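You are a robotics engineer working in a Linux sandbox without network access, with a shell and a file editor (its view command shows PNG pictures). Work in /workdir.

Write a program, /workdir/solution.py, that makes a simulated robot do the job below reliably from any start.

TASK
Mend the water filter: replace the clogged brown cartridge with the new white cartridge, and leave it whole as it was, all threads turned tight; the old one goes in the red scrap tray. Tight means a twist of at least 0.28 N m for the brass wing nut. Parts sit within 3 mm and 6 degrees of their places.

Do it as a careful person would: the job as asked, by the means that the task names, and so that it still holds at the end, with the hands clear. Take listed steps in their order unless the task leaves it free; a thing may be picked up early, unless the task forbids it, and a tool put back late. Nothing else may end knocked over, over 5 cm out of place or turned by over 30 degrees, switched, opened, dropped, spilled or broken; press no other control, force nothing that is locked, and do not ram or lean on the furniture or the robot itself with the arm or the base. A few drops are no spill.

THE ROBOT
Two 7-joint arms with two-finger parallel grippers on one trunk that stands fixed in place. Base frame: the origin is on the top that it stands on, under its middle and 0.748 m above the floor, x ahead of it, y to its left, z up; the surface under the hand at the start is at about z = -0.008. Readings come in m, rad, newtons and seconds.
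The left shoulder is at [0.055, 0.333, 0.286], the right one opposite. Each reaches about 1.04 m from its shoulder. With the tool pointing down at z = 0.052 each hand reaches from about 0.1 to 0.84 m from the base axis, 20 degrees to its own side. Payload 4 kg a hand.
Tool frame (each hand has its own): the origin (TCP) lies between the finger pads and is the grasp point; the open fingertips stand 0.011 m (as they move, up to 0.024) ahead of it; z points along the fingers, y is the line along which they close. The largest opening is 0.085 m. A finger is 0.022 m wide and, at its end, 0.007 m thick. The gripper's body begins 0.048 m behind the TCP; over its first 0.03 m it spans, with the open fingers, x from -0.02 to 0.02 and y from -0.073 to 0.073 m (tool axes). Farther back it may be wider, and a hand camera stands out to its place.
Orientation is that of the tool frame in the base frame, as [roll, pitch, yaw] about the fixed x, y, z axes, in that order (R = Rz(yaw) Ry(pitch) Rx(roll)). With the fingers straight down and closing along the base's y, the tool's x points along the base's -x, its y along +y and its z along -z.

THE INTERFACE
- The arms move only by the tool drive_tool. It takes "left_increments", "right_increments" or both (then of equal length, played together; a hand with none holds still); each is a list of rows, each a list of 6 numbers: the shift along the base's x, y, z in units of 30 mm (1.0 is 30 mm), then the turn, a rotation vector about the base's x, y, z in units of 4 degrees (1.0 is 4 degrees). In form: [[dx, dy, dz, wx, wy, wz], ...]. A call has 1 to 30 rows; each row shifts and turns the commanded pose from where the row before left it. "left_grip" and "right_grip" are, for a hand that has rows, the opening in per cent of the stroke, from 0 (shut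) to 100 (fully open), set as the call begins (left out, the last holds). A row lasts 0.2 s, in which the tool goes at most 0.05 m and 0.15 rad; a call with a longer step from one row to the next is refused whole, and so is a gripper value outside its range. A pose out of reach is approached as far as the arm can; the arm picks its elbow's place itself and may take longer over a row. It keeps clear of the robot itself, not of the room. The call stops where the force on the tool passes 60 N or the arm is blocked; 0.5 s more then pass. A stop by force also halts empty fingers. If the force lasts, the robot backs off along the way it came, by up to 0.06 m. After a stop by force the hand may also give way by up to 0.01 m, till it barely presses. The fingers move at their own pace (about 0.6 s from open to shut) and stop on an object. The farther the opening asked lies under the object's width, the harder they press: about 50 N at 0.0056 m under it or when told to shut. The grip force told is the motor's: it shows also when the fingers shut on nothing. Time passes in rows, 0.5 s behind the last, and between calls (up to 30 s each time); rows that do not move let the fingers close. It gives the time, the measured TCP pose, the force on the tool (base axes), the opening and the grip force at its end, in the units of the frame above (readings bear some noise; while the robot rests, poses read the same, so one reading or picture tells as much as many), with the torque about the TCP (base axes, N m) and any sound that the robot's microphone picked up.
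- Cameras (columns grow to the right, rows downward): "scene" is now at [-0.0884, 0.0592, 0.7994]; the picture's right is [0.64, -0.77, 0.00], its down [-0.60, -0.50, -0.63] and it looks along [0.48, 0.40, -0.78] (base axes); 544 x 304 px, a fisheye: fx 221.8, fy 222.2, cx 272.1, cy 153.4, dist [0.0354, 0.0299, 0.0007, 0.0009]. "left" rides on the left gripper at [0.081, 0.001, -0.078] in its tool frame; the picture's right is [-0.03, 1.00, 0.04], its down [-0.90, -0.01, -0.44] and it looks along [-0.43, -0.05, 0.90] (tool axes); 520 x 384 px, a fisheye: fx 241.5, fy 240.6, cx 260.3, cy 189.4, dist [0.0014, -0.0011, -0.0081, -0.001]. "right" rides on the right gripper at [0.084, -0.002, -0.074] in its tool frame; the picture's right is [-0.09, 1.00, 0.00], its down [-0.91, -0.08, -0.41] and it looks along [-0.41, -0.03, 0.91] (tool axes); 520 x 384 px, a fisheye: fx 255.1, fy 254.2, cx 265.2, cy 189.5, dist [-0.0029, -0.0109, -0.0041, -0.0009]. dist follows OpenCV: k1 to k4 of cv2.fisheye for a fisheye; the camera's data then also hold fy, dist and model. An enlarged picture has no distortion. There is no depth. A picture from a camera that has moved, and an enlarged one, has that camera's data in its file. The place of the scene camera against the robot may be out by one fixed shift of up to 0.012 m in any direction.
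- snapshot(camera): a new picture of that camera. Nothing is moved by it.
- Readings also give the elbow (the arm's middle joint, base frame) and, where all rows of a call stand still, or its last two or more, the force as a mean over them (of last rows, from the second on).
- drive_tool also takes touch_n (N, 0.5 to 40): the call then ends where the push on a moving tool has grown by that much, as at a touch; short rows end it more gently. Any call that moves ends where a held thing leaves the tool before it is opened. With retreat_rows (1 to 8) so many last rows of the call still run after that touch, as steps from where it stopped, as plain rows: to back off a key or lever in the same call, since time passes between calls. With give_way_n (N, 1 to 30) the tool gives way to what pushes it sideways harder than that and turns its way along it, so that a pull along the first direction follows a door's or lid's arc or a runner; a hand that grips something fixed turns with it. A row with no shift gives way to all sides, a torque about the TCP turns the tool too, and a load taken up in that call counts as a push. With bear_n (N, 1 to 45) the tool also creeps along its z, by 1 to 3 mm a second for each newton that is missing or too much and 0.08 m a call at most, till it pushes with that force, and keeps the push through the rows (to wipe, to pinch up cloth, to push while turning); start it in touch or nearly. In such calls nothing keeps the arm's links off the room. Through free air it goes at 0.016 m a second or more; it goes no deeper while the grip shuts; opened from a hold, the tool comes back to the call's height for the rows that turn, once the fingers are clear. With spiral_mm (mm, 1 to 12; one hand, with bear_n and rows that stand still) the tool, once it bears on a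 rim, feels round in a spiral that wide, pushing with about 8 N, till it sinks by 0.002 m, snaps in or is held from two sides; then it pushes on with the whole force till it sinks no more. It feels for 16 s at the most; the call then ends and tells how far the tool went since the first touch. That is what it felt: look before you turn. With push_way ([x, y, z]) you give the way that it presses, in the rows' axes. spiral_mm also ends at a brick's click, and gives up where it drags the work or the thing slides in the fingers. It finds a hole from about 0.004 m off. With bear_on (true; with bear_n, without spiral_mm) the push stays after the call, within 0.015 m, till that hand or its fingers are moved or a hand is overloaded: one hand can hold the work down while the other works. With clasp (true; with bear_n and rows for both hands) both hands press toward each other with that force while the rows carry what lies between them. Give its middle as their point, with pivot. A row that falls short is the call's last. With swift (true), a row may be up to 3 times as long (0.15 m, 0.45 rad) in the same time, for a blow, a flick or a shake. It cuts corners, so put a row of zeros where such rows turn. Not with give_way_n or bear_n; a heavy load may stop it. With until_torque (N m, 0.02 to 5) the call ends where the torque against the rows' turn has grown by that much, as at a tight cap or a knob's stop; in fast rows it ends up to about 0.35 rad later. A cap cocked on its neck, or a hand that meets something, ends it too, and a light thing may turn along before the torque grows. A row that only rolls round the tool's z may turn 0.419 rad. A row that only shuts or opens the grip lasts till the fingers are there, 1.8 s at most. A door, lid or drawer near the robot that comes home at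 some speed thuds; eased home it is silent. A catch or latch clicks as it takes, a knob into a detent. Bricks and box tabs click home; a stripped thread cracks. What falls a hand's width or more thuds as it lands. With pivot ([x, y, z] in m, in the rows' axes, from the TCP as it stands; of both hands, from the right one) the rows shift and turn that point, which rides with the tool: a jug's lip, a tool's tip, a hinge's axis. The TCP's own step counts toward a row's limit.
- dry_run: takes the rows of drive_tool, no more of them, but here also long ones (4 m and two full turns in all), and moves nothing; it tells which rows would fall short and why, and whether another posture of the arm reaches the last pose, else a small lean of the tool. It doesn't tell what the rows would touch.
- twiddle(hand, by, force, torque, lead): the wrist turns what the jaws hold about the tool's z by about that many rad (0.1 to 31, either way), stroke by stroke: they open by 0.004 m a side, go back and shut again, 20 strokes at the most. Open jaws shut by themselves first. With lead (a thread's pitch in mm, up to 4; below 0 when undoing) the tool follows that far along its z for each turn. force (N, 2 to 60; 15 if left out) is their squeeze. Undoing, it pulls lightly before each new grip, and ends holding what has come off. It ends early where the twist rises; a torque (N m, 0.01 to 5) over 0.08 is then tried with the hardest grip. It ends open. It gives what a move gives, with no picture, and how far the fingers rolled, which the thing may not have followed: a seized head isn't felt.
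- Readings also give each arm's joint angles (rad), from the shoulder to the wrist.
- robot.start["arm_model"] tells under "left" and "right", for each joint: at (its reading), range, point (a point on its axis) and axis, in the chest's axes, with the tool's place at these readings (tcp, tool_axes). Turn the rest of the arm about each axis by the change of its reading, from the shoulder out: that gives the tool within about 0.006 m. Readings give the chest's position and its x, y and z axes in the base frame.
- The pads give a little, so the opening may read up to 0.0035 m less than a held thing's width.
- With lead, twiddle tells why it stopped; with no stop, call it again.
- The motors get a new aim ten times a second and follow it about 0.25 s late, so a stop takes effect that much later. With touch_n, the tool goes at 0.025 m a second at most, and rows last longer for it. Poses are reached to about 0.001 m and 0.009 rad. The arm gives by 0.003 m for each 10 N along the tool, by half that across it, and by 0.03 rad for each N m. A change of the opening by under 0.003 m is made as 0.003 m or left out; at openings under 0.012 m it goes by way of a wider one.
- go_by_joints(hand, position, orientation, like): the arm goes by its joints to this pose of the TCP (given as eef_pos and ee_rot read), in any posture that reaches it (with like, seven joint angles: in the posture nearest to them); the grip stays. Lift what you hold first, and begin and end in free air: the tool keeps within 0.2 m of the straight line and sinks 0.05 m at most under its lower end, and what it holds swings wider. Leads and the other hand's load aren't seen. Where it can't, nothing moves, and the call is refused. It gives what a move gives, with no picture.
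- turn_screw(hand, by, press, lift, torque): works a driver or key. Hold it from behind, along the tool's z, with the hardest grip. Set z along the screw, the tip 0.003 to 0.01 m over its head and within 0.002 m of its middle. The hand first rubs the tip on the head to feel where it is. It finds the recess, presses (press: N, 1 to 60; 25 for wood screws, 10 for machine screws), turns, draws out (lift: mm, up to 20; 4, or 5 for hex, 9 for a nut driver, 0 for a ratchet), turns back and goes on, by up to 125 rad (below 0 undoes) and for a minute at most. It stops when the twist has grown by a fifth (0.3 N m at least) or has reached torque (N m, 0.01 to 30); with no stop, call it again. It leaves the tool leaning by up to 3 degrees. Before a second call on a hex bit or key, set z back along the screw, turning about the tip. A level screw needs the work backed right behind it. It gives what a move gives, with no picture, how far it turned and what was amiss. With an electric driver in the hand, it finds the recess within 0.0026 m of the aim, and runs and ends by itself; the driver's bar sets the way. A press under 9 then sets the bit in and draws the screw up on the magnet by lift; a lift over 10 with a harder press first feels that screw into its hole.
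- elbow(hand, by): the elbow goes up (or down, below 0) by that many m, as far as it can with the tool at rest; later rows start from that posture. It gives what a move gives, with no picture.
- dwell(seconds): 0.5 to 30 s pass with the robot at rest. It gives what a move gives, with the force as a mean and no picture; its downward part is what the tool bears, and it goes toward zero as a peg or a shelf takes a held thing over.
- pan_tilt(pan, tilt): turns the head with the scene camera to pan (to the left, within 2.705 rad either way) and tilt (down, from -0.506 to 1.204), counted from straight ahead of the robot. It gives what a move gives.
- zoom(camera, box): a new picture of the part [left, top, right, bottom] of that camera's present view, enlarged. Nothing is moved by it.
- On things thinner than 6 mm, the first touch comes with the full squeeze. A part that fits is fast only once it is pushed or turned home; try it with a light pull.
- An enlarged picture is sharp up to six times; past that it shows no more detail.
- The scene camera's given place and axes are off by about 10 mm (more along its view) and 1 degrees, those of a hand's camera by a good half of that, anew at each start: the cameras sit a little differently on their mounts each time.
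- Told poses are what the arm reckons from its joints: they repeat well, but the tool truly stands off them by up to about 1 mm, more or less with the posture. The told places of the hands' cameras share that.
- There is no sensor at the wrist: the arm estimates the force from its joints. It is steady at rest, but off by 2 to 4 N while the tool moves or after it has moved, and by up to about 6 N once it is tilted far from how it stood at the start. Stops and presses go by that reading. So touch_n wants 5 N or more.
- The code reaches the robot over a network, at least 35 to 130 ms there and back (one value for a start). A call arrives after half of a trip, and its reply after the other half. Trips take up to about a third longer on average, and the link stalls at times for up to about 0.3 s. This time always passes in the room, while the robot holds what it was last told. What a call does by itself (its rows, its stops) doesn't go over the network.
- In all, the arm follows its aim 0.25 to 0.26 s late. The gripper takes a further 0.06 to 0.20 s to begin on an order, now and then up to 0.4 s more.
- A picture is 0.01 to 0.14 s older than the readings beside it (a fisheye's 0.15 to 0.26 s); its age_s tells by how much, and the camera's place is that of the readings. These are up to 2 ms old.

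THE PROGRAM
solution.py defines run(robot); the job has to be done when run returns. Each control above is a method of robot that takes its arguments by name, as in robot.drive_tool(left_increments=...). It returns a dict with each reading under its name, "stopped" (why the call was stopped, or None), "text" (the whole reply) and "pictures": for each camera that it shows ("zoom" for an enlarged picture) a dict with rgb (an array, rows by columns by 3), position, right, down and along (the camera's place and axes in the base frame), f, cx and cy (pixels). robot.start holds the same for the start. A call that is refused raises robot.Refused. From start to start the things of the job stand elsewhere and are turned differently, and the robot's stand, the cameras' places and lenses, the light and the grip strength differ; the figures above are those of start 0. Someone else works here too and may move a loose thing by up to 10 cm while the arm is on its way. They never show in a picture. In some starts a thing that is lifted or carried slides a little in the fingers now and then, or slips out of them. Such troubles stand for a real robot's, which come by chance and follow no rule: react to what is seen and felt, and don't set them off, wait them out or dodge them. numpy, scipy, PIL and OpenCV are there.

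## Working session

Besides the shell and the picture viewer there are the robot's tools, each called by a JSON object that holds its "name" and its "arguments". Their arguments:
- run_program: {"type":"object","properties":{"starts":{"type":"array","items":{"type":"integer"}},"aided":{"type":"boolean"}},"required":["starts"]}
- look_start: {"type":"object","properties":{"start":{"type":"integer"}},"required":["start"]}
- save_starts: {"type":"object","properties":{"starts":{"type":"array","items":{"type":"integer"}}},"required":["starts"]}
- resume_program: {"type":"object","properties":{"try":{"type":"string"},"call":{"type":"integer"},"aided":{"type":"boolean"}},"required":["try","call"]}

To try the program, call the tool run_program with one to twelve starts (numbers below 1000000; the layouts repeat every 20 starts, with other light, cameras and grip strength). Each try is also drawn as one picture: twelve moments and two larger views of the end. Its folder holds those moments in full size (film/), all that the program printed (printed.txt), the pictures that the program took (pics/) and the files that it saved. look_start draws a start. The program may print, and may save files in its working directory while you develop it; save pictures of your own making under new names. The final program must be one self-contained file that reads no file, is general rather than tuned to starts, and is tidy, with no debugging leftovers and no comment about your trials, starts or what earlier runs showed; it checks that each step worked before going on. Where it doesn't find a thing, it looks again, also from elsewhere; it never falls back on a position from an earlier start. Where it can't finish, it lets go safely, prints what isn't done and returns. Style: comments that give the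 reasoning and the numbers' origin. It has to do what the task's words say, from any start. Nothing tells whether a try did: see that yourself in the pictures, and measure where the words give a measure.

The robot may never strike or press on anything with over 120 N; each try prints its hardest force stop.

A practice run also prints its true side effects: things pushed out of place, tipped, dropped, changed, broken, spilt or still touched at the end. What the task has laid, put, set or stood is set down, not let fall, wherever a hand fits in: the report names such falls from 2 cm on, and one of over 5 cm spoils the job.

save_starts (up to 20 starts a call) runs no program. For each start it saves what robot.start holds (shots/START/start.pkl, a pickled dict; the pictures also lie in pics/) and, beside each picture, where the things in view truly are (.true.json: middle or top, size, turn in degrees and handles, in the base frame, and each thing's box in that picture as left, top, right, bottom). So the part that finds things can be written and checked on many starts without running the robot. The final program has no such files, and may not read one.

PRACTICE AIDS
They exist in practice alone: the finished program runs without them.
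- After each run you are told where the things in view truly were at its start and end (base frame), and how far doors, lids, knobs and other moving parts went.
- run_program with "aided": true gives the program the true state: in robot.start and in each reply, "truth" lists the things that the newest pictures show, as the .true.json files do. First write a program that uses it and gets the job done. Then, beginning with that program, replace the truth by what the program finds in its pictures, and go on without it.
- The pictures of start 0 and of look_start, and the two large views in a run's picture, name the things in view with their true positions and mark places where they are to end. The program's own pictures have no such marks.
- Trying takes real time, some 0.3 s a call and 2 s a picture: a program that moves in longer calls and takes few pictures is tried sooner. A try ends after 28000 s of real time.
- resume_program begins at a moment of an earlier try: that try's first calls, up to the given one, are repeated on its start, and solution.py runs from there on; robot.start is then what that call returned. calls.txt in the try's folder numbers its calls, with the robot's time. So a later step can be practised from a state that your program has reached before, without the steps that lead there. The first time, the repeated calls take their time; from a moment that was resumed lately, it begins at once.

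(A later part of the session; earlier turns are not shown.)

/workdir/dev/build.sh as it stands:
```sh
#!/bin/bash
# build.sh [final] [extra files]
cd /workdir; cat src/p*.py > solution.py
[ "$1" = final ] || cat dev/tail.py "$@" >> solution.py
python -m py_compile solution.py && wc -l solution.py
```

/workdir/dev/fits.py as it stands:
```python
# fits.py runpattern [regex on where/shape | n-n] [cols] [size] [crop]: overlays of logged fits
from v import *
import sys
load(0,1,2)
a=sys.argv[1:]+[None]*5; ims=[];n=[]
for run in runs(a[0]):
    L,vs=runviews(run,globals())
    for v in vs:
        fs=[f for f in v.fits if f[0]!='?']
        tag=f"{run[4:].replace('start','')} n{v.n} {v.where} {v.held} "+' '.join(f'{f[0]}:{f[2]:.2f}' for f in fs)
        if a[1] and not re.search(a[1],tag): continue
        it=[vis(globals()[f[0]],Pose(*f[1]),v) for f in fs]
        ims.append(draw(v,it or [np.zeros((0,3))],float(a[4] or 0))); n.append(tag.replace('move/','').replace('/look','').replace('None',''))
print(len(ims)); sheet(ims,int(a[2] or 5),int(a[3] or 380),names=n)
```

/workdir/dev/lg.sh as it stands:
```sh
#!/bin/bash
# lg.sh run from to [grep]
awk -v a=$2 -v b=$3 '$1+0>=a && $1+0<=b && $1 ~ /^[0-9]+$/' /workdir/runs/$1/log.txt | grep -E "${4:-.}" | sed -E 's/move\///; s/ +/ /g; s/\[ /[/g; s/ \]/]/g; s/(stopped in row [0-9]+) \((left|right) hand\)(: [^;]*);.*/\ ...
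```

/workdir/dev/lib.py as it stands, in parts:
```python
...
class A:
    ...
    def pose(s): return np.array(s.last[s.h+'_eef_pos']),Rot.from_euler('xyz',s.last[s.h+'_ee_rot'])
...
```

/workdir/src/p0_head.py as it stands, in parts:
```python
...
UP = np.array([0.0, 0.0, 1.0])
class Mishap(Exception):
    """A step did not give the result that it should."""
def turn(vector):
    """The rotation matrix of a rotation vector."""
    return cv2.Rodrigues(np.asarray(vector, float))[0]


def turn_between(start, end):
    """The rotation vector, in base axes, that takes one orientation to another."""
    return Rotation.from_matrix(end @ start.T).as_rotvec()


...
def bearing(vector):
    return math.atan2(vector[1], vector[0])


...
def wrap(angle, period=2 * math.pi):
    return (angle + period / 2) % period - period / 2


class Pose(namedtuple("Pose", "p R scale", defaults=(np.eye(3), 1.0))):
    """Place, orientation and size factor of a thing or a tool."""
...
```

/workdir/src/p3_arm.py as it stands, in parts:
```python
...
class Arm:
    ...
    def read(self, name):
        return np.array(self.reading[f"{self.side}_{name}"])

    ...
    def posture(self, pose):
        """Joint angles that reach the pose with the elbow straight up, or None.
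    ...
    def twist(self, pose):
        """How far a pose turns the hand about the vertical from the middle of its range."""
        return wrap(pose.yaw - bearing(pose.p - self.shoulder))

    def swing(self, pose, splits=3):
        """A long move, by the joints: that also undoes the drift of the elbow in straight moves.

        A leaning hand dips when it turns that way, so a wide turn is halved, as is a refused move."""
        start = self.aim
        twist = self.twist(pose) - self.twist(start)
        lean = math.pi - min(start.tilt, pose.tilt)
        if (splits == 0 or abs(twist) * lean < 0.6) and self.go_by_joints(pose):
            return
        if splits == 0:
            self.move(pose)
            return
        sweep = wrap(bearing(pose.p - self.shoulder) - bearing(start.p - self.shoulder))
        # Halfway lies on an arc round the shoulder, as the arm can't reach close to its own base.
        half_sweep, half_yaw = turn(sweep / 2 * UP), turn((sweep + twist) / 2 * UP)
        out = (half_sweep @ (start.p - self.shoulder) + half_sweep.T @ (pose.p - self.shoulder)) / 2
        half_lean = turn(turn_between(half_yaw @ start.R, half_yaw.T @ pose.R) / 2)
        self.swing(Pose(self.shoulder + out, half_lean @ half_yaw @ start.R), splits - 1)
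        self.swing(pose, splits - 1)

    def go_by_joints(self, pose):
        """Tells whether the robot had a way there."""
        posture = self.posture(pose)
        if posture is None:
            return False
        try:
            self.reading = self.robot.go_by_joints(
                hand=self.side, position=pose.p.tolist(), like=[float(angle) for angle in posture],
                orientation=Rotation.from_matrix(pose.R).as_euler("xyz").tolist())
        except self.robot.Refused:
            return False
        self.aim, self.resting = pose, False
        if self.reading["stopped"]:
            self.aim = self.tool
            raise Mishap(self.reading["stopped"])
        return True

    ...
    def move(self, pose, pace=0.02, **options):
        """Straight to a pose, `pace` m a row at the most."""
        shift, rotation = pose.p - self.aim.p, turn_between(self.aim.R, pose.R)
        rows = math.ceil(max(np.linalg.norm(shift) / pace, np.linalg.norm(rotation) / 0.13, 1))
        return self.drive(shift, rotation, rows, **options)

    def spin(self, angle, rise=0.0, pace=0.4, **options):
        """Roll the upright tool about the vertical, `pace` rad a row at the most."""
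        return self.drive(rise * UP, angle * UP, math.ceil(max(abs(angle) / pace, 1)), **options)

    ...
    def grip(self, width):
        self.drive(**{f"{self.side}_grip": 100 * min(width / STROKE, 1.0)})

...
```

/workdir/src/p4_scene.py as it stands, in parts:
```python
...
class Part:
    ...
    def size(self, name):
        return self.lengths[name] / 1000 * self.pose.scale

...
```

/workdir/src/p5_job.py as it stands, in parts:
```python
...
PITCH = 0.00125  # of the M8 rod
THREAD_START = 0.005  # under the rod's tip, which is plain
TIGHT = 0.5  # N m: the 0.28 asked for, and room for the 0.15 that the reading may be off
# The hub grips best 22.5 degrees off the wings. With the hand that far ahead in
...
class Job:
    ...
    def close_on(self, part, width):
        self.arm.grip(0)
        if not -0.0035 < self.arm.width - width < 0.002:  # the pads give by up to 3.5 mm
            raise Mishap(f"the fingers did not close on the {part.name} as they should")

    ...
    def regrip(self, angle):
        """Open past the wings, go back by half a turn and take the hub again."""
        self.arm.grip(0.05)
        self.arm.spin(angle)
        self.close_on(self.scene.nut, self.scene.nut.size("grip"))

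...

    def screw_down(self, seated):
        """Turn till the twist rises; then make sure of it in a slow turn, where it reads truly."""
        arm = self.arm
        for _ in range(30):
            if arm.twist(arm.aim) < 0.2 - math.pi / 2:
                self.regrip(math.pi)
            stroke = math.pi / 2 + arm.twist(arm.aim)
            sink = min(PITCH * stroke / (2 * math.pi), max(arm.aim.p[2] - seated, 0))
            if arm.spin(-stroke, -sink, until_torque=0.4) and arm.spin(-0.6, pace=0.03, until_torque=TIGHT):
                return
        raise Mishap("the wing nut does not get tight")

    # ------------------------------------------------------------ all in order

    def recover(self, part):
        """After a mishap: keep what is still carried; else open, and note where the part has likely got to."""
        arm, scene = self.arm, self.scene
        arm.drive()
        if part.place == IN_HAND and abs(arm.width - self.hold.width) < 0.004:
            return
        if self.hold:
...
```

```bash
cd /workdir/dev && sed -i 's/^    base=view.eye.*/    base=view.fits[0][3][0]/' mf.py && python mf.py '017_start109'; python fits.py 017_start109 'measure_filter/look|survey' 6 320
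```

```text
017_start109 s0.993 | [ 0.1  0.8 -4.8] 1.007 0.87 | [ 0.3 -0.1  0.1] 0.989 0.66 | [ 0.4 -0.1 -1. ] 0.982 0.81 [0. 0. 2.] 0.82 0.2 2.0
6
```

{"name": "run_program", "arguments": {"starts": [104,106,111,116,100,109], "aided": true}}

```text
start 104: the program ran to its end; ended at 6 s after 3 calls; force stops 0; side effects: none; picture: runs/018_start104/film.png
truly, at the start (base frame, m): white cartridge middle [0.171, 0.064, 0.035], turned 52.0 degrees; black sealing cap middle [0.336, 0.176, 0.123], turned -138.0 degrees; clear filter dome middle [0.336, 0.176, 0.096], turned -138.0 degrees; brass wing nut middle [0.336, 0.176, 0.169], turned -138.0 degrees; clogged brown cartridge middle [0.336, 0.176, 0.077], turned -138.0 degrees; bore scrap top [0.521, 0.346, -0.003], turned -120.0 degrees; leaflet middle [0.594, -0.025, 0.131], turned -126.0 degrees
truly, at the end (base frame, m): white cartridge middle [0.171, 0.064, 0.035], turned 52.0 degrees; black sealing cap middle [0.336, 0.176, 0.123], turned -138.0 degrees; clear filter dome middle [0.336, 0.176, 0.096], turned -138.0 degrees; brass wing nut middle [0.336, 0.176, 0.169], turned -138.0 degrees; clogged brown cartridge middle [0.336, 0.176, 0.077], turned -138.0 degrees; bore scrap top [0.521, 0.346, -0.003], turned -120.0 degrees; leaflet middle [0.594, -0.025, 0.131], turned -126.0 degrees
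3 ^^^^^^^^^^^^^
  File "solution.py", line 555, in drive
    raise Mishap(f"the {self.side} arm fell short")
<run_path>.Mishap: the left arm fell short

end 3 5.5

start 106: the program ran to its end; ended at 5 s after 3 calls; force stops 0; side effects: none; picture: runs/018_start106/film.png
truly, at the start (base frame, m): white cartridge middle [0.416, 0.196, 0.04], turned -158.0 degrees; black sealing cap middle [0.503, 0.077, 0.135], turned -177.0 degrees; clear filter dome middle [0.503, 0.077, 0.106], turned -177.0 degrees; brass wing nut middle [0.503, 0.077, 0.186], turned -41.0 degrees; clogged brown cartridge middle [0.503, 0.077, 0.085], turned -177.0 degrees; bore scrap top [0.753, 0.087, -0.002], turned 165.0 degrees; leaflet middle [0.431, -0.188, 0.123], turned -167.0 degrees
truly, at the end (base frame, m): white cartridge middle [0.416, 0.196, 0.04], turned -158.0 degrees; black sealing cap middle [0.503, 0.077, 0.135], turned -177.0 degrees; clear filter dome middle [0.503, 0.077, 0.106], turned -177.0 degrees; brass wing nut middle [0.503, 0.077, 0.186], turned -41.0 degrees; clogged brown cartridge middle [0.503, 0.077, 0.085], turned -177.0 degrees; bore scrap top [0.753, 0.087, -0.002], turned 165.0 degrees; leaflet middle [0.431, -0.188, 0.123], turned -167.0 degrees
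3 ^^^^^^^^^^^^
  File "solution.py", line 555, in drive
    raise Mishap(f"the {self.side} arm fell short")
<run_path>.Mishap: the right arm fell short

end 3 4.7

start 111: the program ran to its end; ended at 5 s after 3 calls; force stops 0; side effects: none; picture: runs/018_start111/film.png
truly, at the start (base frame, m): white cartridge middle [0.426, -0.011, 0.043], turned -75.0 degrees; black sealing cap middle [0.573, 0.0, 0.14], turned -179.0 degrees; clear filter dome middle [0.573, 0.0, 0.111], turned -179.0 degrees; brass wing nut middle [0.573, 0.0, 0.191], turned -17.0 degrees; clogged brown cartridge middle [0.573, 0.0, 0.089], turned -179.0 degrees; bore scrap top [0.844, 0.028, 0.0], turned 172.0 degrees; leaflet middle [0.534, -0.294, 0.138], turned -180.0 degrees
truly, at the end (base frame, m): white cartridge middle [0.426, -0.011, 0.043], turned -75.0 degrees; black sealing cap middle [0.573, 0.0, 0.14], turned -179.0 degrees; clear filter dome middle [0.573, 0.0, 0.111], turned -179.0 degrees; brass wing nut middle [0.573, 0.0, 0.191], turned -17.0 degrees; clogged brown cartridge middle [0.573, 0.0, 0.089], turned -179.0 degrees; bore scrap top [0.844, 0.028, 0.0], turned 172.0 degrees
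3 ^^^^^^^^^^^^
  File "solution.py", line 555, in drive
    raise Mishap(f"the {self.side} arm fell short")
<run_path>.Mishap: the right arm fell short

end 3 4.8

start 116: the program ran to its end; ended at 686 s after 399 calls; force stops 0; side effects: none; picture: runs/018_start116/film.png
truly, at the start (base frame, m): white cartridge middle [0.442, 0.114, 0.041], turned -83.0 degrees; black sealing cap middle [0.463, 0.026, 0.136], turned -176.0 degrees; clear filter dome middle [0.463, 0.026, 0.107], turned -176.0 degrees; brass wing nut middle [0.463, 0.026, 0.186], turned -176.0 degrees; clogged brown cartridge middle [0.463, 0.026, 0.086], turned -176.0 degrees; bore scrap top [0.701, 0.05, -0.002], turned -164.0 degrees; leaflet middle [0.396, -0.328, 0.132], turned -164.0 degrees
truly, at the end (base frame, m): white cartridge middle [0.464, 0.027, 0.086], turned 31.0 degrees; black sealing cap middle [0.464, 0.026, 0.136], turned -176.0 degrees; clear filter dome middle [0.463, 0.027, 0.107], turned -179.0 degrees; brass wing nut middle [0.463, 0.026, 0.186], turned 165.0 degrees; clogged brown cartridge middle [0.701, 0.051, 0.045], turned 49.0 degrees; bore scrap top [0.701, 0.05, -0.002], turned -164.0 degrees
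232 : the new cartridge is not where it should be
end 399 685.6

start 100: the program ran to its end; ended at 6 s after 3 calls; force stops 0; side effects: none; picture: runs/018_start100/film.png
truly, at the start (base frame, m): white cartridge middle [0.131, 0.24, 0.037], turned 86.0 degrees; black sealing cap middle [0.37, 0.235, 0.131], turned -146.0 degrees; clear filter dome middle [0.37, 0.235, 0.103], turned -146.0 degrees; brass wing nut middle [0.37, 0.235, 0.18], turned -146.0 degrees; clogged brown cartridge middle [0.37, 0.235, 0.082], turned -146.0 degrees; bore scrap top [0.589, 0.36, -0.004], turned -140.0 degrees; leaflet middle [0.498, -0.083, 0.119], turned -162.0 degrees
truly, at the end (base frame, m): white cartridge middle [0.131, 0.24, 0.037], turned 86.0 degrees; black sealing cap middle [0.37, 0.235, 0.131], turned -146.0 degrees; clear filter dome middle [0.37, 0.235, 0.103], turned -146.0 degrees; brass wing nut middle [0.37, 0.235, 0.18], turned -146.0 degrees; clogged brown cartridge middle [0.37, 0.235, 0.082], turned -146.0 degrees; bore scrap top [0.589, 0.36, -0.004], turned -140.0 degrees; leaflet middle [0.498, -0.083, 0.119], turned -162.0 degrees
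3 ^^^^^^^^^^^^^
  File "solution.py", line 555, in drive
    raise Mishap(f"the {self.side} arm fell short")
<run_path>.Mishap: the left arm fell short

end 3 6.1

start 109: the program ran to its end; ended at 5 s after 3 calls; force stops 0; side effects: none; picture: runs/018_start109/film.png
truly, at the start (base frame, m): white cartridge middle [0.242, -0.169, 0.041], turned -115.0 degrees; black sealing cap middle [0.22, -0.027, 0.135], turned -89.0 degrees; clear filter dome middle [0.22, -0.027, 0.107], turned -89.0 degrees; brass wing nut middle [0.22, -0.027, 0.186], turned 93.0 degrees; clogged brown cartridge middle [0.22, -0.027, 0.085], turned -89.0 degrees; bore scrap top [0.228, 0.217, -0.001], turned -105.0 degrees; leaflet middle [0.517, -0.105, 0.135], turned -92.0 degrees; red scrap tray middle [0.228, 0.217, 0.011], turned -105.0 degrees
truly, at the end (base frame, m): white cartridge middle [0.242, -0.169, 0.041], turned -115.0 degrees; black sealing cap middle [0.22, -0.027, 0.135], turned -89.0 degrees; clear filter dome middle [0.22, -0.027, 0.107], turned -89.0 degrees; brass wing nut middle [0.22, -0.027, 0.186], turned 93.0 degrees; clogged brown cartridge middle [0.22, -0.027, 0.085], turned -89.0 degrees; bore scrap top [0.228, 0.217, -0.001], turned -105.0 degrees; red scrap tray middle [0.228, 0.217, 0.011], turned -105.0 degrees; leaflet middle [0.517, -0.105, 0.135], turned -92.0 degrees
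3 ^^^^^^^^^^^^
  File "solution.py", line 555, in drive
    raise Mishap(f"the {self.side} arm fell short")
<run_path>.Mishap: the right arm fell short

end 3 5.2
```

```bash
cd /workdir && python - <<'E'
s=open('src/p3_arm.py').read()
a=s.index('    def swing(self'); b=s.index('    def go_by_joints(self')
s=s[:a]+'''    def halfway(self, start, end):
        """The pose between two, on an arc round the shoulder, turning through the middle of the hand's range."""
        sweep = wrap(bearing(end.p - self.shoulder) - bearing(start.p - self.shoulder))
        arc, yaw = turn(sweep / 2 * UP), turn((sweep + self.twist(end) - self.twist(start)) / 2 * UP)
        out = (arc @ (start.p - self.shoulder) + arc.T @ (end.p - self.shoulder)) / 2
        return Pose(self.shoulder + out, turn(turn_between(yaw @ start.R, yaw.T @ end.R) / 2) @ yaw @ start.R)

    def swing(self, pose, splits=2):
        """A long move, by the joints: that also undoes the drift of the elbow in straight moves.

        A leaning hand dips when it turns that way, so a wide, level turn is halved, as is a refused move."""
        lean = math.pi - min(self.aim.tilt, pose.tilt)
        dips = abs(self.twist(pose) - self.twist(self.aim)) * lean > 0.6 and abs(pose.p[2] - self.aim.p[2]) < 0.2
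        if not dips and self.go_by_joints(pose):
            return
        halfway = self.halfway(self.aim, pose)
        if splits and self.posture(halfway):
            self.swing(halfway, splits - 1)
            self.swing(pose, splits - 1)
        elif not self.go_by_joints(pose):
            self.move(pose)

'''+s[b:]
open('src/p3_arm.py','w').write(s)
E
dev/build.sh; dev/lg.sh 018_start116 222 240; dev/lg.sh 018_start116 388 399; grep -h REFUSED runs/018*/log.txt
```

```text
1350 solution.py
222 set_down/let_go/sight/look l [700.7 50.3 125.1] F [0 0 -1] T -0.22 w 85.2 
223 FIT let_go/sight CARTRIDGE [701.1 50.8 -0.6] tilt 0.0 s 0.993 share 0.97
224 find/search/overlook/travel/rise/move l [700.8 50. 262.9] F [2 0 -1] T -0.17 w 85.2 
225 find/search/overlook/travel/swing l [407.9 134.4 276.2] F [1 0 1] T -0.15 w 85.2 
226 find/search/overlook/look l [407.9 134.3 276.] F [1 0 1] T -0.16 w 85.2 
227 FIT update/spot NUT [297.8 -14.4 -5.2] tilt 0.0 s 0.993 share 0.79
227 FIT update/spot DOME [553.7 209.8 -4.4] tilt 0.0 s 0.993 share 0.89
227 FIT find/spot CARTRIDGE [441.5 113.6 -4.] tilt 0.0 s 0.993 share 0.89
228 take/grasp/travel/swing l [441.4 114.1 262.9] F [2 1 0] T -0.29 w 85.2 
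229 take/grasp/grip l [441.3 114.1 262.9] F [1 1 0] T -0.28 w 85.2 
230 MOVED white cartridge [0.442, 0.114, 0.041] -> [0.534, 0.135, 0.041] tilt 1
230 take/grasp/lower/move l [442. 114.2 123.2] F [1 0 2] T -0.24 w 85.2 
231 take/grasp/sight/look l [442.1 114.1 123.5] F [1 0 2] T -0.24 w 85.2 
232 FIT grasp/sight CARTRIDGE [450.3 109.9 -4.7] tilt 0.0 s 0.993 share 0.11
232 PRINT Trying again: the new cartridge is not where it should be
233 recover l [442.1 114.1 123.5] F [1 0 1] T -0.23 w 85.2 
234 recover/grip l [442.1 114.1 123.5] F [1 0 2] T -0.23 w 85.2 
235 recover/rise/move l [441.4 113.9 263.6] F [2 0 0] T -0.39 w 85.2 
236 find/search/overlook/travel/swing l [407. 133.7 276.2] F [0 0 0] T -0.15 w 85.2 
237 find/search/overlook/look l [406.9 133.7 276.5] F [0 0 0] T -0.16 w 85.2 
238 FIT update/spot NUT [298.1 -14. -4.9] tilt 0.0 s 0.993 share 0.81
238 FIT update/spot DOME [553.6 209.8 -4.4] tilt 0.0 s 0.993 share 0.89
238 FIT find/spot CARTRIDGE [532.6 135. -3.9] tilt 0.0 s 0.993 share 0.91
239 take/grasp/travel/swing/swing l [468.8 130.2 269.7] F [0 -1 0] T -0.05 w 85.2 
240 take/grasp/travel/swing/swing l [532.6 135. 262.2] F [-1 0 -1] T -0.27 w 85.2 
388 fit_on/screw_down/spin l [463.2 25.9 199.2] F [-4 -2 0] T -0.16 w 16.1 held[0 0 13] tilt0 yaw21 
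389 fit_on/screw_down/regrip/grip l [463.2 26. 199.1] F [2 -1 0] T -0.17 w 50.4 held[0 0 13] tilt0 yaw20 
390 fit_on/screw_down/regrip/spin l [463.2 25.9 199.6] F [1 -2 -1] T -0.17 w 50.4 held[0 0 14] tilt0 yaw20 
391 fit_on/screw_down/regrip/close_on/grip l [463.7 26.3 199.] F [-1 0 0] T -0.17 w 16.1 held[-1 0 13] tilt0 yaw20 
392 fit_on/screw_down/spin l [463.6 25.8 199.] F [1 0 0] T -0.69 w 16.1 held[-1 0 13] tilt0 yaw20 stopped in row 5: the torque grew by the amount asked
393 fit_on/screw_down/spin l [463.6 25.8 198.9] F [2 1 0] T 0.09 w 16.1 held[-1 0 13] tilt0 yaw24 stopped in row 5: the torque grew by the amount asked
394 fit_on/let_go/grip l [463.6 25.8 198.8] F [2 0 0] T -0.17 w 49.7 
395 fit_on/let_go/move l [463.8 25.8 229.] F [1 0 0] T -0.09 w 49.7 
396 fit_on/let_go/sight/look l [463.8 25.7 229.1] F [0 0 0] T -0.08 w 49.7 
397 FIT let_go/sight NUT [463.7 26.1 174.8] tilt 0.0 s 0.993 share 0.86
398 use/rise/move l [463.5 26.1 263.] F [2 -2 0] T -0.23 w 49.7 
399 use/raise_arm/swing l [459.7 341.2 785.9] F [-1 -1 0] T -0.04 w 49.7 
```

```bash
cd /workdir && python - <<'E'
s=open('src/p5_job.py').read()
a=s.index('    def screw_down(self'); b=s.index('    # ------------------------------------------------------------ all in order')
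s=s[:a]+'''    def nut_is_tight(self):
        """Turn on in small steps and read the twist at rest, against what the open hand reads.

        A seated nut takes 1.5 N m more for each radian, so a step adds less than 0.1 N m."""
        arm, nut = self.arm, self.scene.nut
        arm.grip(0.05)
        idle = arm.read("torque")[2]
        self.close_on(nut, nut.size("grip"))
        for _ in range(12):
            arm.spin(-0.05)
            if arm.read("torque")[2] - idle > TIGHT:
                return True
        return False

    def screw_down(self, seated):
        arm = self.arm
        for _ in range(30):
            if arm.twist(arm.aim) < 0.2 - math.pi / 2:
                self.regrip(math.pi)
            stroke = math.pi / 2 + arm.twist(arm.aim)
            sink = min(PITCH * stroke / (2 * math.pi), max(arm.aim.p[2] - seated, 0))
            if arm.spin(-stroke, -sink, until_torque=0.4) and self.nut_is_tight():
                return
        raise Mishap("the wing nut does not get tight")

'''+s[b:]
s=s.replace("TIGHT = 0.5  # N m: the 0.28 asked for, and room for the 0.15 that the reading may be off","TIGHT = 0.6  # N m: the 0.28 asked for, and twice the 0.15 that a reading may be off")
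open('src/p5_job.py','w').write(s)
E
dev/build.sh
```

```text
1363 solution.py
```

{"name": "run_program", "arguments": {"starts": [104,106,111,100,109,112,113,114], "aided": true}}

```text
start 104: the program ran to its end; ended at 760 s after 428 calls; force stops 0; side effects: none; picture: runs/019_start104/film.png
truly, at the start (base frame, m): white cartridge middle [0.171, 0.064, 0.035], turned 52.0 degrees; black sealing cap middle [0.336, 0.176, 0.123], turned -138.0 degrees; clear filter dome middle [0.336, 0.176, 0.096], turned -138.0 degrees; brass wing nut middle [0.336, 0.176, 0.169], turned -138.0 degrees; clogged brown cartridge middle [0.336, 0.176, 0.077], turned -138.0 degrees; bore scrap top [0.521, 0.346, -0.003], turned -120.0 degrees; leaflet middle [0.594, -0.025, 0.131], turned -126.0 degrees
truly, at the end (base frame, m): white cartridge middle [0.335, 0.176, 0.077], turned 47.0 degrees; black sealing cap middle [0.336, 0.176, 0.123], turned -147.0 degrees; clear filter dome middle [0.336, 0.176, 0.096], turned -138.0 degrees; brass wing nut middle [0.336, 0.176, 0.169], turned -130.0 degrees; clogged brown cartridge middle [0.523, 0.343, 0.039], turned -51.0 degrees; bore scrap top [0.521, 0.346, -0.003], turned -120.0 degrees
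149 : the held thing left the tool
157 : the dome is not where it should be
end 428 759.7

start 106: the program ran to its end; ended at 744 s after 430 calls; force stops 0; side effects: none; picture: runs/019_start106/film.png
truly, at the start (base frame, m): white cartridge middle [0.416, 0.196, 0.04], turned -158.0 degrees; black sealing cap middle [0.503, 0.077, 0.135], turned -177.0 degrees; clear filter dome middle [0.503, 0.077, 0.106], turned -177.0 degrees; brass wing nut middle [0.503, 0.077, 0.186], turned -41.0 degrees; clogged brown cartridge middle [0.503, 0.077, 0.085], turned -177.0 degrees; bore scrap top [0.753, 0.087, -0.002], turned 165.0 degrees; leaflet middle [0.431, -0.188, 0.123], turned -167.0 degrees
truly, at the end (base frame, m): white cartridge middle [0.503, 0.078, 0.085], turned -172.0 degrees; black sealing cap middle [0.502, 0.077, 0.135], turned -177.0 degrees; clear filter dome middle [0.503, 0.076, 0.106], turned -173.0 degrees; brass wing nut middle [0.503, 0.077, 0.185], turned -71.0 degrees; clogged brown cartridge middle [0.751, 0.084, 0.044], turned -50.0 degrees; bore scrap top [0.753, 0.087, -0.002], turned 165.0 degrees
145 : the held thing left the tool
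217 : the held thing left the tool
end 430 743.9

start 111: the program ran to its end; ended at 672 s after 380 calls; force stops 0; side effects: none; picture: runs/019_start111/film.png
truly, at the start (base frame, m): white cartridge middle [0.426, -0.011, 0.043], turned -75.0 degrees; black sealing cap middle [0.573, 0.0, 0.14], turned -179.0 degrees; clear filter dome middle [0.573, 0.0, 0.111], turned -179.0 degrees; brass wing nut middle [0.573, 0.0, 0.191], turned -17.0 degrees; clogged brown cartridge middle [0.573, 0.0, 0.089], turned -179.0 degrees; bore scrap top [0.844, 0.028, 0.0], turned 172.0 degrees; leaflet middle [0.534, -0.294, 0.138], turned -180.0 degrees
truly, at the end (base frame, m): white cartridge middle [0.572, 0.001, 0.089], turned 27.0 degrees; black sealing cap middle [0.572, 0.0, 0.14], turned 178.0 degrees; clear filter dome middle [0.572, 0.001, 0.111], turned -179.0 degrees; brass wing nut middle [0.573, 0.0, 0.191], turned 50.0 degrees; clogged brown cartridge middle [0.84, 0.025, 0.047], turned -167.0 degrees; bore scrap top [0.844, 0.028, 0.0], turned 172.0 degrees
end 380 672.4

start 100: the program ran to its end; ended at 712 s after 457 calls; force stops 0; side effects: bore cartridge is still touched; picture: runs/019_start100/film.png
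truly, at the start (base frame, m): white cartridge middle [0.131, 0.24, 0.037], turned 86.0 degrees; black sealing cap middle [0.37, 0.235, 0.131], turned -146.0 degrees; clear filter dome middle [0.37, 0.235, 0.103], turned -146.0 degrees; brass wing nut middle [0.37, 0.235, 0.18], turned -146.0 degrees; clogged brown cartridge middle [0.37, 0.235, 0.082], turned -146.0 degrees; bore scrap top [0.589, 0.36, -0.004], turned -140.0 degrees; leaflet middle [0.498, -0.083, 0.119], turned -162.0 degrees
truly, at the end (base frame, m): white cartridge middle [0.01, 0.183, 0.258], turned -42.0 degrees; black sealing cap middle [0.427, 0.434, 0.004], turned -147.0 degrees; clear filter dome middle [0.508, 0.13, 0.058], turned -153.0 degrees; brass wing nut middle [0.25, 0.115, 0.003], turned -79.0 degrees; clogged brown cartridge middle [0.588, 0.359, 0.041], turned 65.0 degrees; bore scrap top [0.589, 0.36, -0.004], turned -140.0 degrees
114 : the held thing left the tool
135 : the held thing left the tool
166 : the right arm fell short
171 : the right arm fell short
176 : the right arm fell short
181 : the right arm fell short
186 : the right arm fell short
321 : the held thing left the tool
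340 : the held thing left the tool
364 : the right arm fell short
373 : the right arm fell short
377 : the right arm fell short
379 : the right arm fell short
381 : the right arm fell short
383 : the right arm fell short
392 : the right arm fell short
396 : the right arm fell short
397 , line 1281, in move
    raise Mishap(f"the {part.name} could not be put {goal}")
<run_path>.Mishap: the new cartridge could not be put on the filter

end 397 711.9

start 109: the program ran to its end; ended at 426 s after 243 calls; force stops 0; side effects: none; picture: runs/019_start109/film.png
truly, at the start (base frame, m): white cartridge middle [0.242, -0.169, 0.041], turned -115.0 degrees; black sealing cap middle [0.22, -0.027, 0.135], turned -89.0 degrees; clear filter dome middle [0.22, -0.027, 0.107], turned -89.0 degrees; brass wing nut middle [0.22, -0.027, 0.186], turned 93.0 degrees; clogged brown cartridge middle [0.22, -0.027, 0.085], turned -89.0 degrees; bore scrap top [0.228, 0.217, -0.001], turned -105.0 degrees; leaflet middle [0.517, -0.105, 0.135], turned -92.0 degrees; red scrap tray middle [0.228, 0.217, 0.011], turned -105.0 degrees
truly, at the end (base frame, m): white cartridge middle [0.242, -0.169, 0.041], turned -115.0 degrees; black sealing cap middle [0.22, -0.027, 0.135], turned -89.0 degrees; clear filter dome middle [0.531, 0.217, 0.035], turned -105.0 degrees; brass wing nut middle [0.089, -0.159, 0.006], turned -169.0 degrees; clogged brown cartridge middle [0.22, -0.027, 0.085], turned -89.0 degrees; bore scrap top [0.228, 0.217, -0.001], turned -105.0 degrees; red scrap tray middle [0.228, 0.217, 0.011], turned -105.0 degrees
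80 : the held thing left the tool
129 : the held thing left the tool
145 : the held thing left the tool
159 : the dome is not where it should be
175 : the dome is not where it should be
186 : the dome is not where it should be
195 : the right arm fell short
210 : the right arm fell short
215 : a place is out of the right arm's reach
231 : the dome is not where it should be
234 ^^^^^^^^^^^^
  File "solution.py", line 557, in drive
    raise Mishap(f"the {self.side} arm fell short")
<run_path>.Mishap: the right arm fell short

end 234 425.6

start 112: the program ran to its end; ended at 426 s after 198 calls; force stops 0; side effects: none; picture: runs/019_start112/film.png
truly, at the start (base frame, m): white cartridge middle [0.342, -0.228, 0.038], turned -58.0 degrees; black sealing cap middle [0.279, -0.071, 0.128], turned -87.0 degrees; clear filter dome middle [0.279, -0.071, 0.101], turned -87.0 degrees; brass wing nut middle [0.279, -0.071, 0.176], turned 13.0 degrees; clogged brown cartridge middle [0.279, -0.071, 0.081], turned -87.0 degrees; bore scrap top [0.24, 0.178, -0.001], turned -74.0 degrees; leaflet middle [0.556, -0.158, 0.121], turned -92.0 degrees; red scrap tray middle [0.24, 0.178, 0.01], turned -74.0 degrees
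truly, at the end (base frame, m): white cartridge middle [0.342, -0.228, 0.038], turned -58.0 degrees; black sealing cap middle [0.279, -0.071, 0.128], turned -87.0 degrees; clear filter dome middle [0.28, -0.071, 0.101], turned -87.0 degrees; brass wing nut middle [0.201, -0.055, 0.002], turned 78.0 degrees; clogged brown cartridge middle [0.279, -0.071, 0.081], turned -87.0 degrees; bore scrap top [0.24, 0.178, -0.001], turned -74.0 degrees; red scrap tray middle [0.24, 0.178, 0.01], turned -74.0 degrees; leaflet middle [0.556, -0.158, 0.121], turned -92.0 degrees
88 : the held thing left the tool
99 : something is in the way to the wing nut
111 : something is in the way to the wing nut
123 : something is in the way to the wing nut
135 : something is in the way to the wing nut
147 : something is in the way to the wing nut
159 : something is in the way to the wing nut
171 : something is in the way to the wing nut
183 : something is in the way to the wing nut
195 : something is in the way to the wing nut
198 on.py", line 1281, in move
    raise Mishap(f"the {part.name} could not be put {goal}")
<run_path>.Mishap: the wing nut could not be put on the table

end 198 426.3

start 113: the program ran to its end; ended at 2720 s after 778 calls; force stops 0; side effects: none; picture: runs/019_start113/film.png
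truly, at the start (base frame, m): white cartridge middle [0.329, 0.35, 0.04], turned -88.0 degrees; black sealing cap middle [0.362, 0.185, 0.14], turned -148.0 degrees; clear filter dome middle [0.362, 0.185, 0.11], turned -148.0 degrees; brass wing nut middle [0.362, 0.185, 0.192], turned -148.0 degrees; clogged brown cartridge middle [0.362, 0.185, 0.087], turned -148.0 degrees; bore scrap top [0.573, 0.321, -0.004], turned -164.0 degrees; leaflet middle [0.513, -0.048, 0.127], turned -138.0 degrees
truly, at the end (base frame, m): white cartridge middle [0.362, 0.185, 0.087], turned -178.0 degrees; black sealing cap middle [0.362, 0.185, 0.14], turned -140.0 degrees; clear filter dome middle [0.362, 0.185, 0.11], turned -156.0 degrees; brass wing nut middle [0.235, -0.02, 0.001], turned -136.0 degrees; clogged brown cartridge middle [0.573, 0.32, 0.044], turned -124.0 degrees; bore scrap top [0.573, 0.321, -0.004], turned -164.0 degrees
140 : the held thing left the tool
336 : the held thing left the tool
349 : the wing nut is not where it should be
400 : the right arm fell short
450 : the right arm fell short
500 : the right arm fell short
550 : the right arm fell short
600 : the right arm fell short
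650 : the right arm fell short
700 : the right arm fell short
751 : the right arm fell short
753 n.py", line 1281, in move
    raise Mishap(f"the {part.name} could not be put {goal}")
<run_path>.Mishap: the wing nut could not be put on the filter

end 753 2719.6

start 114: the program ran to its end; ended at 734 s after 398 calls; force stops 0; side effects: none; picture: runs/019_start114/film.png
truly, at the start (base frame, m): white cartridge middle [0.137, -0.234, 0.043], turned -63.0 degrees; black sealing cap middle [0.319, -0.022, 0.144], turned -85.0 degrees; clear filter dome middle [0.319, -0.022, 0.114], turned -85.0 degrees; brass wing nut middle [0.319, -0.022, 0.198], turned -85.0 degrees; clogged brown cartridge middle [0.319, -0.022, 0.091], turned -85.0 degrees; bore scrap top [0.319, 0.252, -0.002], turned -91.0 degrees; red scrap tray middle [0.319, 0.252, 0.009], turned -91.0 degrees
truly, at the end (base frame, m): white cartridge middle [0.32, -0.022, 0.091], turned -57.0 degrees; black sealing cap middle [0.32, -0.023, 0.144], turned -84.0 degrees; clear filter dome middle [0.319, -0.021, 0.114], turned -86.0 degrees; brass wing nut middle [0.319, -0.022, 0.198], turned 130.0 degrees; clogged brown cartridge middle [0.32, 0.253, 0.047], turned -1.0 degrees; bore scrap top [0.319, 0.252, -0.002], turned -91.0 degrees
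313 : the wing nut is not where it should be
end 398 734.1
```

```bash
cd /workdir; for r in runs/019_*; do echo "== $r"; grep -E "MOVED|REFUSED|left the tool|out of reach" $r/log.txt | grep -v PRINT | sed -E 's/ F \[[^]]*\] T [^ ]*//; s/ +/ /g; s/move\///; s/stopped.*left the tool.*/SLIP/; s/hand out of reach, approached as far as the arm can//' | cut -c1-200 | head -14; done
```

```text
== runs/019_start100
 114 197.3 set_down/bring/travel/swing l [496.6 133.4 243.1] w 0.0 q [ 0.4 0.5 0. 1.5 -0. 1.2 -1.9] held[ 1 1 240] tilt0 yaw-21 heard: thud SLIP
 135 252.6 set_down/bring/travel/swing l [499.7 132.5 240.7] w 0.0 q [ 0.4 0.5 0. 1.5 -0. 1.2 -2. ] held[-24 -86 241] tilt89 yaw-19 heard: thud SLIP
 165 317.5 REFUSED go_by_joints it found no way there; nothing moved
 166 319.0 set_down/bring/travel/swing/move r [284.4 -59.9 265.2] w 36.4 q [-0.3 0.2 -0.4 2.5 -1.4 1. 2.6] held[-3 0 21] tilt1 yaw72 right : row 3 (row 3: joint 4 at its end (1 is at the shoulder); sh
 170 322.5 REFUSED go_by_joints it found no way there; nothing moved
 171 324.2 set_down/bring/travel/swing/move r [284.8 -58.9 265.3] w 36.4 q [-0.3 0.2 -0.4 2.5 -1.4 1. 2.6] held[-3 0 21] tilt1 yaw72 right : row 3 (row 3: joint 4 at its end (1 is at the shoulder); sh
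 175 327.8 REFUSED go_by_joints it found no way there; nothing moved
 176 329.3 set_down/bring/travel/swing/move r [284.6 -58.9 265.8] w 36.4 q [-0.3 0.2 -0.4 2.5 -1.4 1. 2.6] held[-2 0 21] tilt1 yaw72 right : row 3 (row 3: joint 4 at its end (1 is at the shoulder); sh
 180 332.8 REFUSED go_by_joints it found no way there; nothing moved
 181 334.3 set_down/bring/travel/swing/move r [284.7 -60.1 265.4] w 36.4 q [-0.3 0.2 -0.4 2.5 -1.4 1. 2.6] held[-3 0 22] tilt1 yaw71 right : row 3 (row 3: joint 4 at its end (1 is at the shoulder); sh
 185 337.9 REFUSED go_by_joints it found no way there; nothing moved
 186 339.4 set_down/bring/travel/swing/move r [285. -59.4 265.7] w 4.0 q [-0.3 0.2 -0.4 2.5 -1.4 1. 2.6] held[-18 0 36] tilt29 yaw2 right : row 3 (row 3: joint 4 at its end (1 is at the shoulder); sho
 188 341.4 MOVED brass wing nut [0.287, -0.038, 0.232] -> [0.288, -0.045, 0.003] tilt 0
 201 382.4 MOVED leaflet [0.499, -0.083, 0.119] -> [0.509, -0.088, 0.119] tilt 0
== runs/019_start104
 149 259.5 set_down/search/overlook/travel/rise/move l [335.2 175.8 204.4] w 0.0 q [ 0.5 0.1 0. 2.1 0. 0.9 -0. ] held[ -2 0 101] tilt4 yaw71 SLIP
== runs/019_start106
 145 240.6 set_down/lower/move l [330.5 65.5 281.8] w 0.0 q [ 0.7 0.2 -0. 1.7 0. 1.2 -0. ] held[-16 6 212] tilt14 yaw37 heard: thud SLIP
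 217 362.4 set_down/find_tray/search/overlook/travel/swing/swing l [604.3 153.5 291.4] w 0.0 q [ 0.3 0.3 -0. 1.8 -0. 0.5 0.1] held[-126 -1 219] tilt0 yaw-56 heard: thud SLIP
== runs/019_start109
 80 130.6 take/grasp/move l [221.1 -26.8 235.2] w 0.0 q [ 2. 0.4 1.2 1.8 -0.4 1.2 -1.1] held[-1 0 45] tilt0 yaw-16 SLIP
 129 212.3 set_down/lower/move l [441.4 241.3 185.7] w 0.0 q [0.2 0.3 0. 1.9 0. 0.9 0. ] held[ 15 -17 115] tilt18 yaw-20 SLIP
 145 237.2 set_down/search/overlook/travel/rise/move l [442.4 241.5 355. ] w 0.0 q [ 0.2 0.2 -0. 1.5 0. 1.5 0. ] held[ 33 1 282] tilt26 yaw-12 heard: thud SLIP
 193 340.0 REFUSED go_by_joints it found no way there; nothing moved
 193 340.0 REFUSED go_by_joints it found no way there; nothing moved
 195 348.2 take_fallen/grasp/travel/swing/move r [313.8 158.6 408.9] w 85.2 q [ 2. 0.8 1.4 1. -0.3 1.5 -3.1] right : row 2 (row 2: the arm would meet the robot's body; short by 0.007 m and 0.035 rad) 
 208 370.5 REFUSED go_by_joints it found no way there; nothing moved
 209 377.2 REFUSED go_by_joints it found no way there; nothing moved
 209 377.2 REFUSED go_by_joints it found no way there; nothing moved
 210 378.1 take_fallen/grasp/travel/swing/swing/swing/move r [154.1 285.1 271.3] w 85.2 q [ 1.3 0.7 -0. 1. -0.2 1.3 0.9] right : row 1 (row 1: the arm would meet the other arm; short by 0.007 m and 0.
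 223 401.1 REFUSED go_by_joints it found no way there; nothing moved
 224 408.0 REFUSED go_by_joints it found no way there; nothing moved
 225 410.8 REFUSED go_by_joints it found no way there; nothing moved
 225 410.8 REFUSED go_by_joints it found no way there; nothing moved
== runs/019_start111
== runs/019_start112
 88 147.5 set_down/search/overlook/travel/swing l [177.9 -49. 248. ] w 0.0 q [ 1.5 0.3 0.2 1.7 -0.1 1.1 0.5] held[ 4 -23 246] tilt121 yaw-8 heard: thud SLIP
== runs/019_start113
 140 238.6 set_down/lower/move l [425.8 465.6 283.9] w 0.0 q [-0.3 0.2 0. 1.7 0. 1.2 0. ] held[ -2 -5 215] tilt6 yaw54 heard: thud SLIP
 336 591.3 fit_on/bring/travel/swing l [211.8 -8.6 252.1] w 0.0 q [ 1.1 0.2 -0.1 1.8 0. 1.1 0.9] held[ -1 -26 251] tilt90 yaw-17 heard: thud SLIP
 398 865.1 REFUSED go_by_joints it found no way there; nothing moved
 399 880.0 REFUSED go_by_joints it found no way there; nothing moved
 399 880.0 REFUSED go_by_joints it found no way there; nothing moved
 400 881.1 find/search/overlook/travel/swing/swing/swing/move r [-91.9 -53.5 273.8] w 72.5 q [ 2.4 -0.1 -0.1 2.2 0.6 0.9 -1.5] right : row 2 (row 2: the arm would meet the robot's body; short by 0.018
 448 1128.3 REFUSED go_by_joints it found no way there; nothing moved
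 449 1145.1 REFUSED go_by_joints it found no way there; nothing moved
 449 1145.1 REFUSED go_by_joints it found no way there; nothing moved
 450 1146.2 find/search/overlook/travel/swing/swing/swing/move r [-91.6 -53.3 274.4] w 72.5 q [ 2.5 -0.1 -0. 2.2 0.6 0.9 -1.5] right : row 2 (row 2: the arm would meet the robot's body; short by 0.018
 498 1400.8 REFUSED go_by_joints it found no way there; nothing moved
 499 1416.1 REFUSED go_by_joints it found no way there; nothing moved
 499 1416.1 REFUSED go_by_joints it found no way there; nothing moved
 500 1417.2 find/search/overlook/travel/swing/swing/swing/move r [-91.8 -53.4 274.1] w 72.5 q [ 2.6 -0.1 0. 2.2 0.6 0.9 -1.5] right : row 2 (row 2: the arm would meet the robot's body; short by 0.018 
== runs/019_start114
 311 560.8 MOVED brass wing nut [0.474, 0.05, 0.005] -> [0.408, 0.065, 0.005] tilt 0
```

```bash
cd /workdir && for r in 104 106 111 114; do grep -E "nut_is_tight" runs/019_start$r/log.txt | sed -E 's/.*(nut_is_tight[^ ]*).* T ([^ ]*) w ([^ ]*) .*(yaw[-0-9]*).*/\2,\3,\4/' | tr '\n' ' '; echo; done
```

```text
-0.21,49.7,yaw16 -0.21,15.1,yaw16 -0.23,14.8,yaw19 -0.12,14.3,yaw21 0.15,14.8,yaw24 0.27,14.8,yaw26 0.76,14.8,yaw27 
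-0.01,50.4,yaw17 -0.28,16.1,yaw17 0.06,16.1,yaw20 0.13,15.6,yaw22 0.49,16.1,yaw24 0.79,16.1,yaw27 
0.14,50.3,yaw15 -0.03,16.8,yaw15 0.08,16.4,yaw18 0.21,16.0,yaw20 0.38,16.0,yaw23 0.48,16.4,yaw26 0.74,16.4,yaw28 1.09,16.4,yaw29 
-0.16,49.6,yaw17 -0.37,17.3,yaw18 -0.1,16.8,yaw20 0.19,16.8,yaw22 0.35,17.3,yaw25 0.51,17.3,yaw27 
```

```bash
cd /workdir && dev/lg.sh 019_start100 136 166 'FIT|PRINT|grasp|REF' | cut -c1-150; echo; dev/lg.sh 019_start112 88 99 | cut -c1-150; echo; dev/lg.sh 019_start113 337 356 'FIT|PRINT'| cut -c1-150; cd dev; python fits.py '019_start1*' '^(100 n1(4[0-9]|5[0-9])|112 n(9[0-9])|113 n34[0-9]|109 n1(5[0-9]|6[0-9]|7[0-5])) ' 5 384
```

```text
141 FIT find/spot NUT [425.1 100.3 1.8] tilt 90.0 s 0.977 share 0.61
143 take_fallen/grasp/travel/swing r [402.4 105.6 256.] F [0 0 1] T -0.1 w 85.2 
144 take_fallen/grasp/calibrate/grip r [402.6 105.6 256.1] F [-1 0 0] T -0.02 w 50.4 
145 take_fallen/grasp/calibrate/look r [402.6 105.6 256.2] F [-1 0 0] T -0.03 w 50.4 
147 take_fallen/grasp/calibrate/grip r [402.6 105.6 256.2] F [-1 0 0] T -0.02 w 85.2 
148 take_fallen/grasp/calibrate/look r [402.6 105.6 256.1] F [-1 0 0] T -0.03 w 85.2 
149 FIT grasp/calibrate ? [396.2 104.8 264.5] tilt 149.2 s 1.0 share 0.92
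150 take_fallen/grasp/grip r [402.6 105.6 256.2] F [-1 0 0] T -0.01 w 70.4 
151 take_fallen/grasp/lower/move r [403. 105.6 109.3] F [0 1 1] T -0.04 w 70.4 
152 take_fallen/grasp/lower/move r [402.3 105.8 45.1] F [-1 0 1] T 0.07 w 70.4 
153 take_fallen/grasp/sight/look r [402.3 105.7 45.2] F [-1 0 1] T 0.08 w 70.4 
154 FIT grasp/sight NUT [424.7 101. 1.] tilt 90.0 s 0.977 share 0.76
155 take_fallen/grasp/move r [401.7 106.3 45.7] F [-2 0 0] T 0.06 w 70.4 
156 take_fallen/grasp/grip r [401.8 106.3 45.6] F [-2 0 0] T 0.07 w 48.4 
157 take_fallen/grasp/lower/move r [401.7 106.5 25.1] F [0 -1 1] T 0.2 w 48.4 
158 take_fallen/grasp/lower/move r [402.5 106.9 16.1] F [-1 0 4] T -0.07 w 48.4 
159 take_fallen/grasp/close_on/grip r [402.1 107.2 17.7] F [-1 0 6] T -0.16 w 36.4 
160 take_fallen/grasp/move r [402.5 106.3 45.1] F [0 1 0] T 0.0 w 36.4 held[-2 0 21] tilt90 yaw89 
165 REFUSED go_by_joints it found no way there; nothing moved
166 PRINT Trying again: the right arm fell short

88 set_down/search/overlook/travel/swing l [177.9 -49. 248.] F [1 1 -1] T -0.09 w 0.0 held[4 -23 246] tilt121 yaw-8 heard: thud stopped (left hand): t
88 PRINT Trying again: stopped (left hand): the held thing left the tool; the commanded pose is now the measured one
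89 recover l [177.7 -48.9 247.9] F [1 1 -2] T -0.1 w 0.0 held[4 -24 246] tilt121 yaw-8 
90 recover/grip l [177.8 -48.9 247.8] F [1 1 -2] T -0.12 w 49.6 
91 recover/rise/move l [177.8 -48.6 250.8] F [2 1 -2] T -0.09 w 49.6 
92 find/search/overlook/travel/swing l [166.3 -10.5 276.7] F [1 0 0] T -0.19 w 49.6 
93 find/search/overlook/look l [166.2 -10.5 276.4] F [1 0 0] T -0.16 w 49.6 
94 FIT update/spot CARTRIDGE [251.2 -115.2 -6.4] tilt 0.0 s 0.934 share 0.27
94 FIT find/spot NUT [192.9 -53.9 7.4] tilt 123.0 s 0.934 share 0.76
95 take_fallen/grasp/travel/swing/swing l [188.9 -34.9 263.3] F [0 1 -1] T -0.07 w 49.6 
96 take_fallen/grasp/travel/swing/swing l [214. -58.1 251.2] F [0 1 -1] T -0.23 w 49.6 
97 take_fallen/grasp/grip l [214.4 -58.3 251.4] F [0 1 -1] T -0.22 w 68.5 
98 take_fallen/grasp/lower/move l [214.4 -58.3 123.] F [-1 1 0] T -0.06 w 68.5 stopped in row 29: TOUCH
99 take_fallen/grasp/lower/move l [214.6 -58.4 122.7] F [0 0 -1] T -0.01 w 68.5 stopped in row 3: TOUCH
99 PRINT Trying again: something is in the way to the wing nut

342 FIT find/spot NUT [228.2 -10. 1.] tilt 90.0 s 1.034 share 0.73
349 FIT grasp/sight NUT [227.6 -11.3 0.8] tilt 90.0 s 1.034 share 0.24
349 PRINT Trying again: the wing nut is not where it should be
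355 FIT find/spot NUT [249.4 -27.3 -5.5] tilt 0.0 s 1.034 share 0.28
355 FIT find/spot NUT [294. -124.2 1.5] tilt 90.0 s 1.034 share 0.47
13
```

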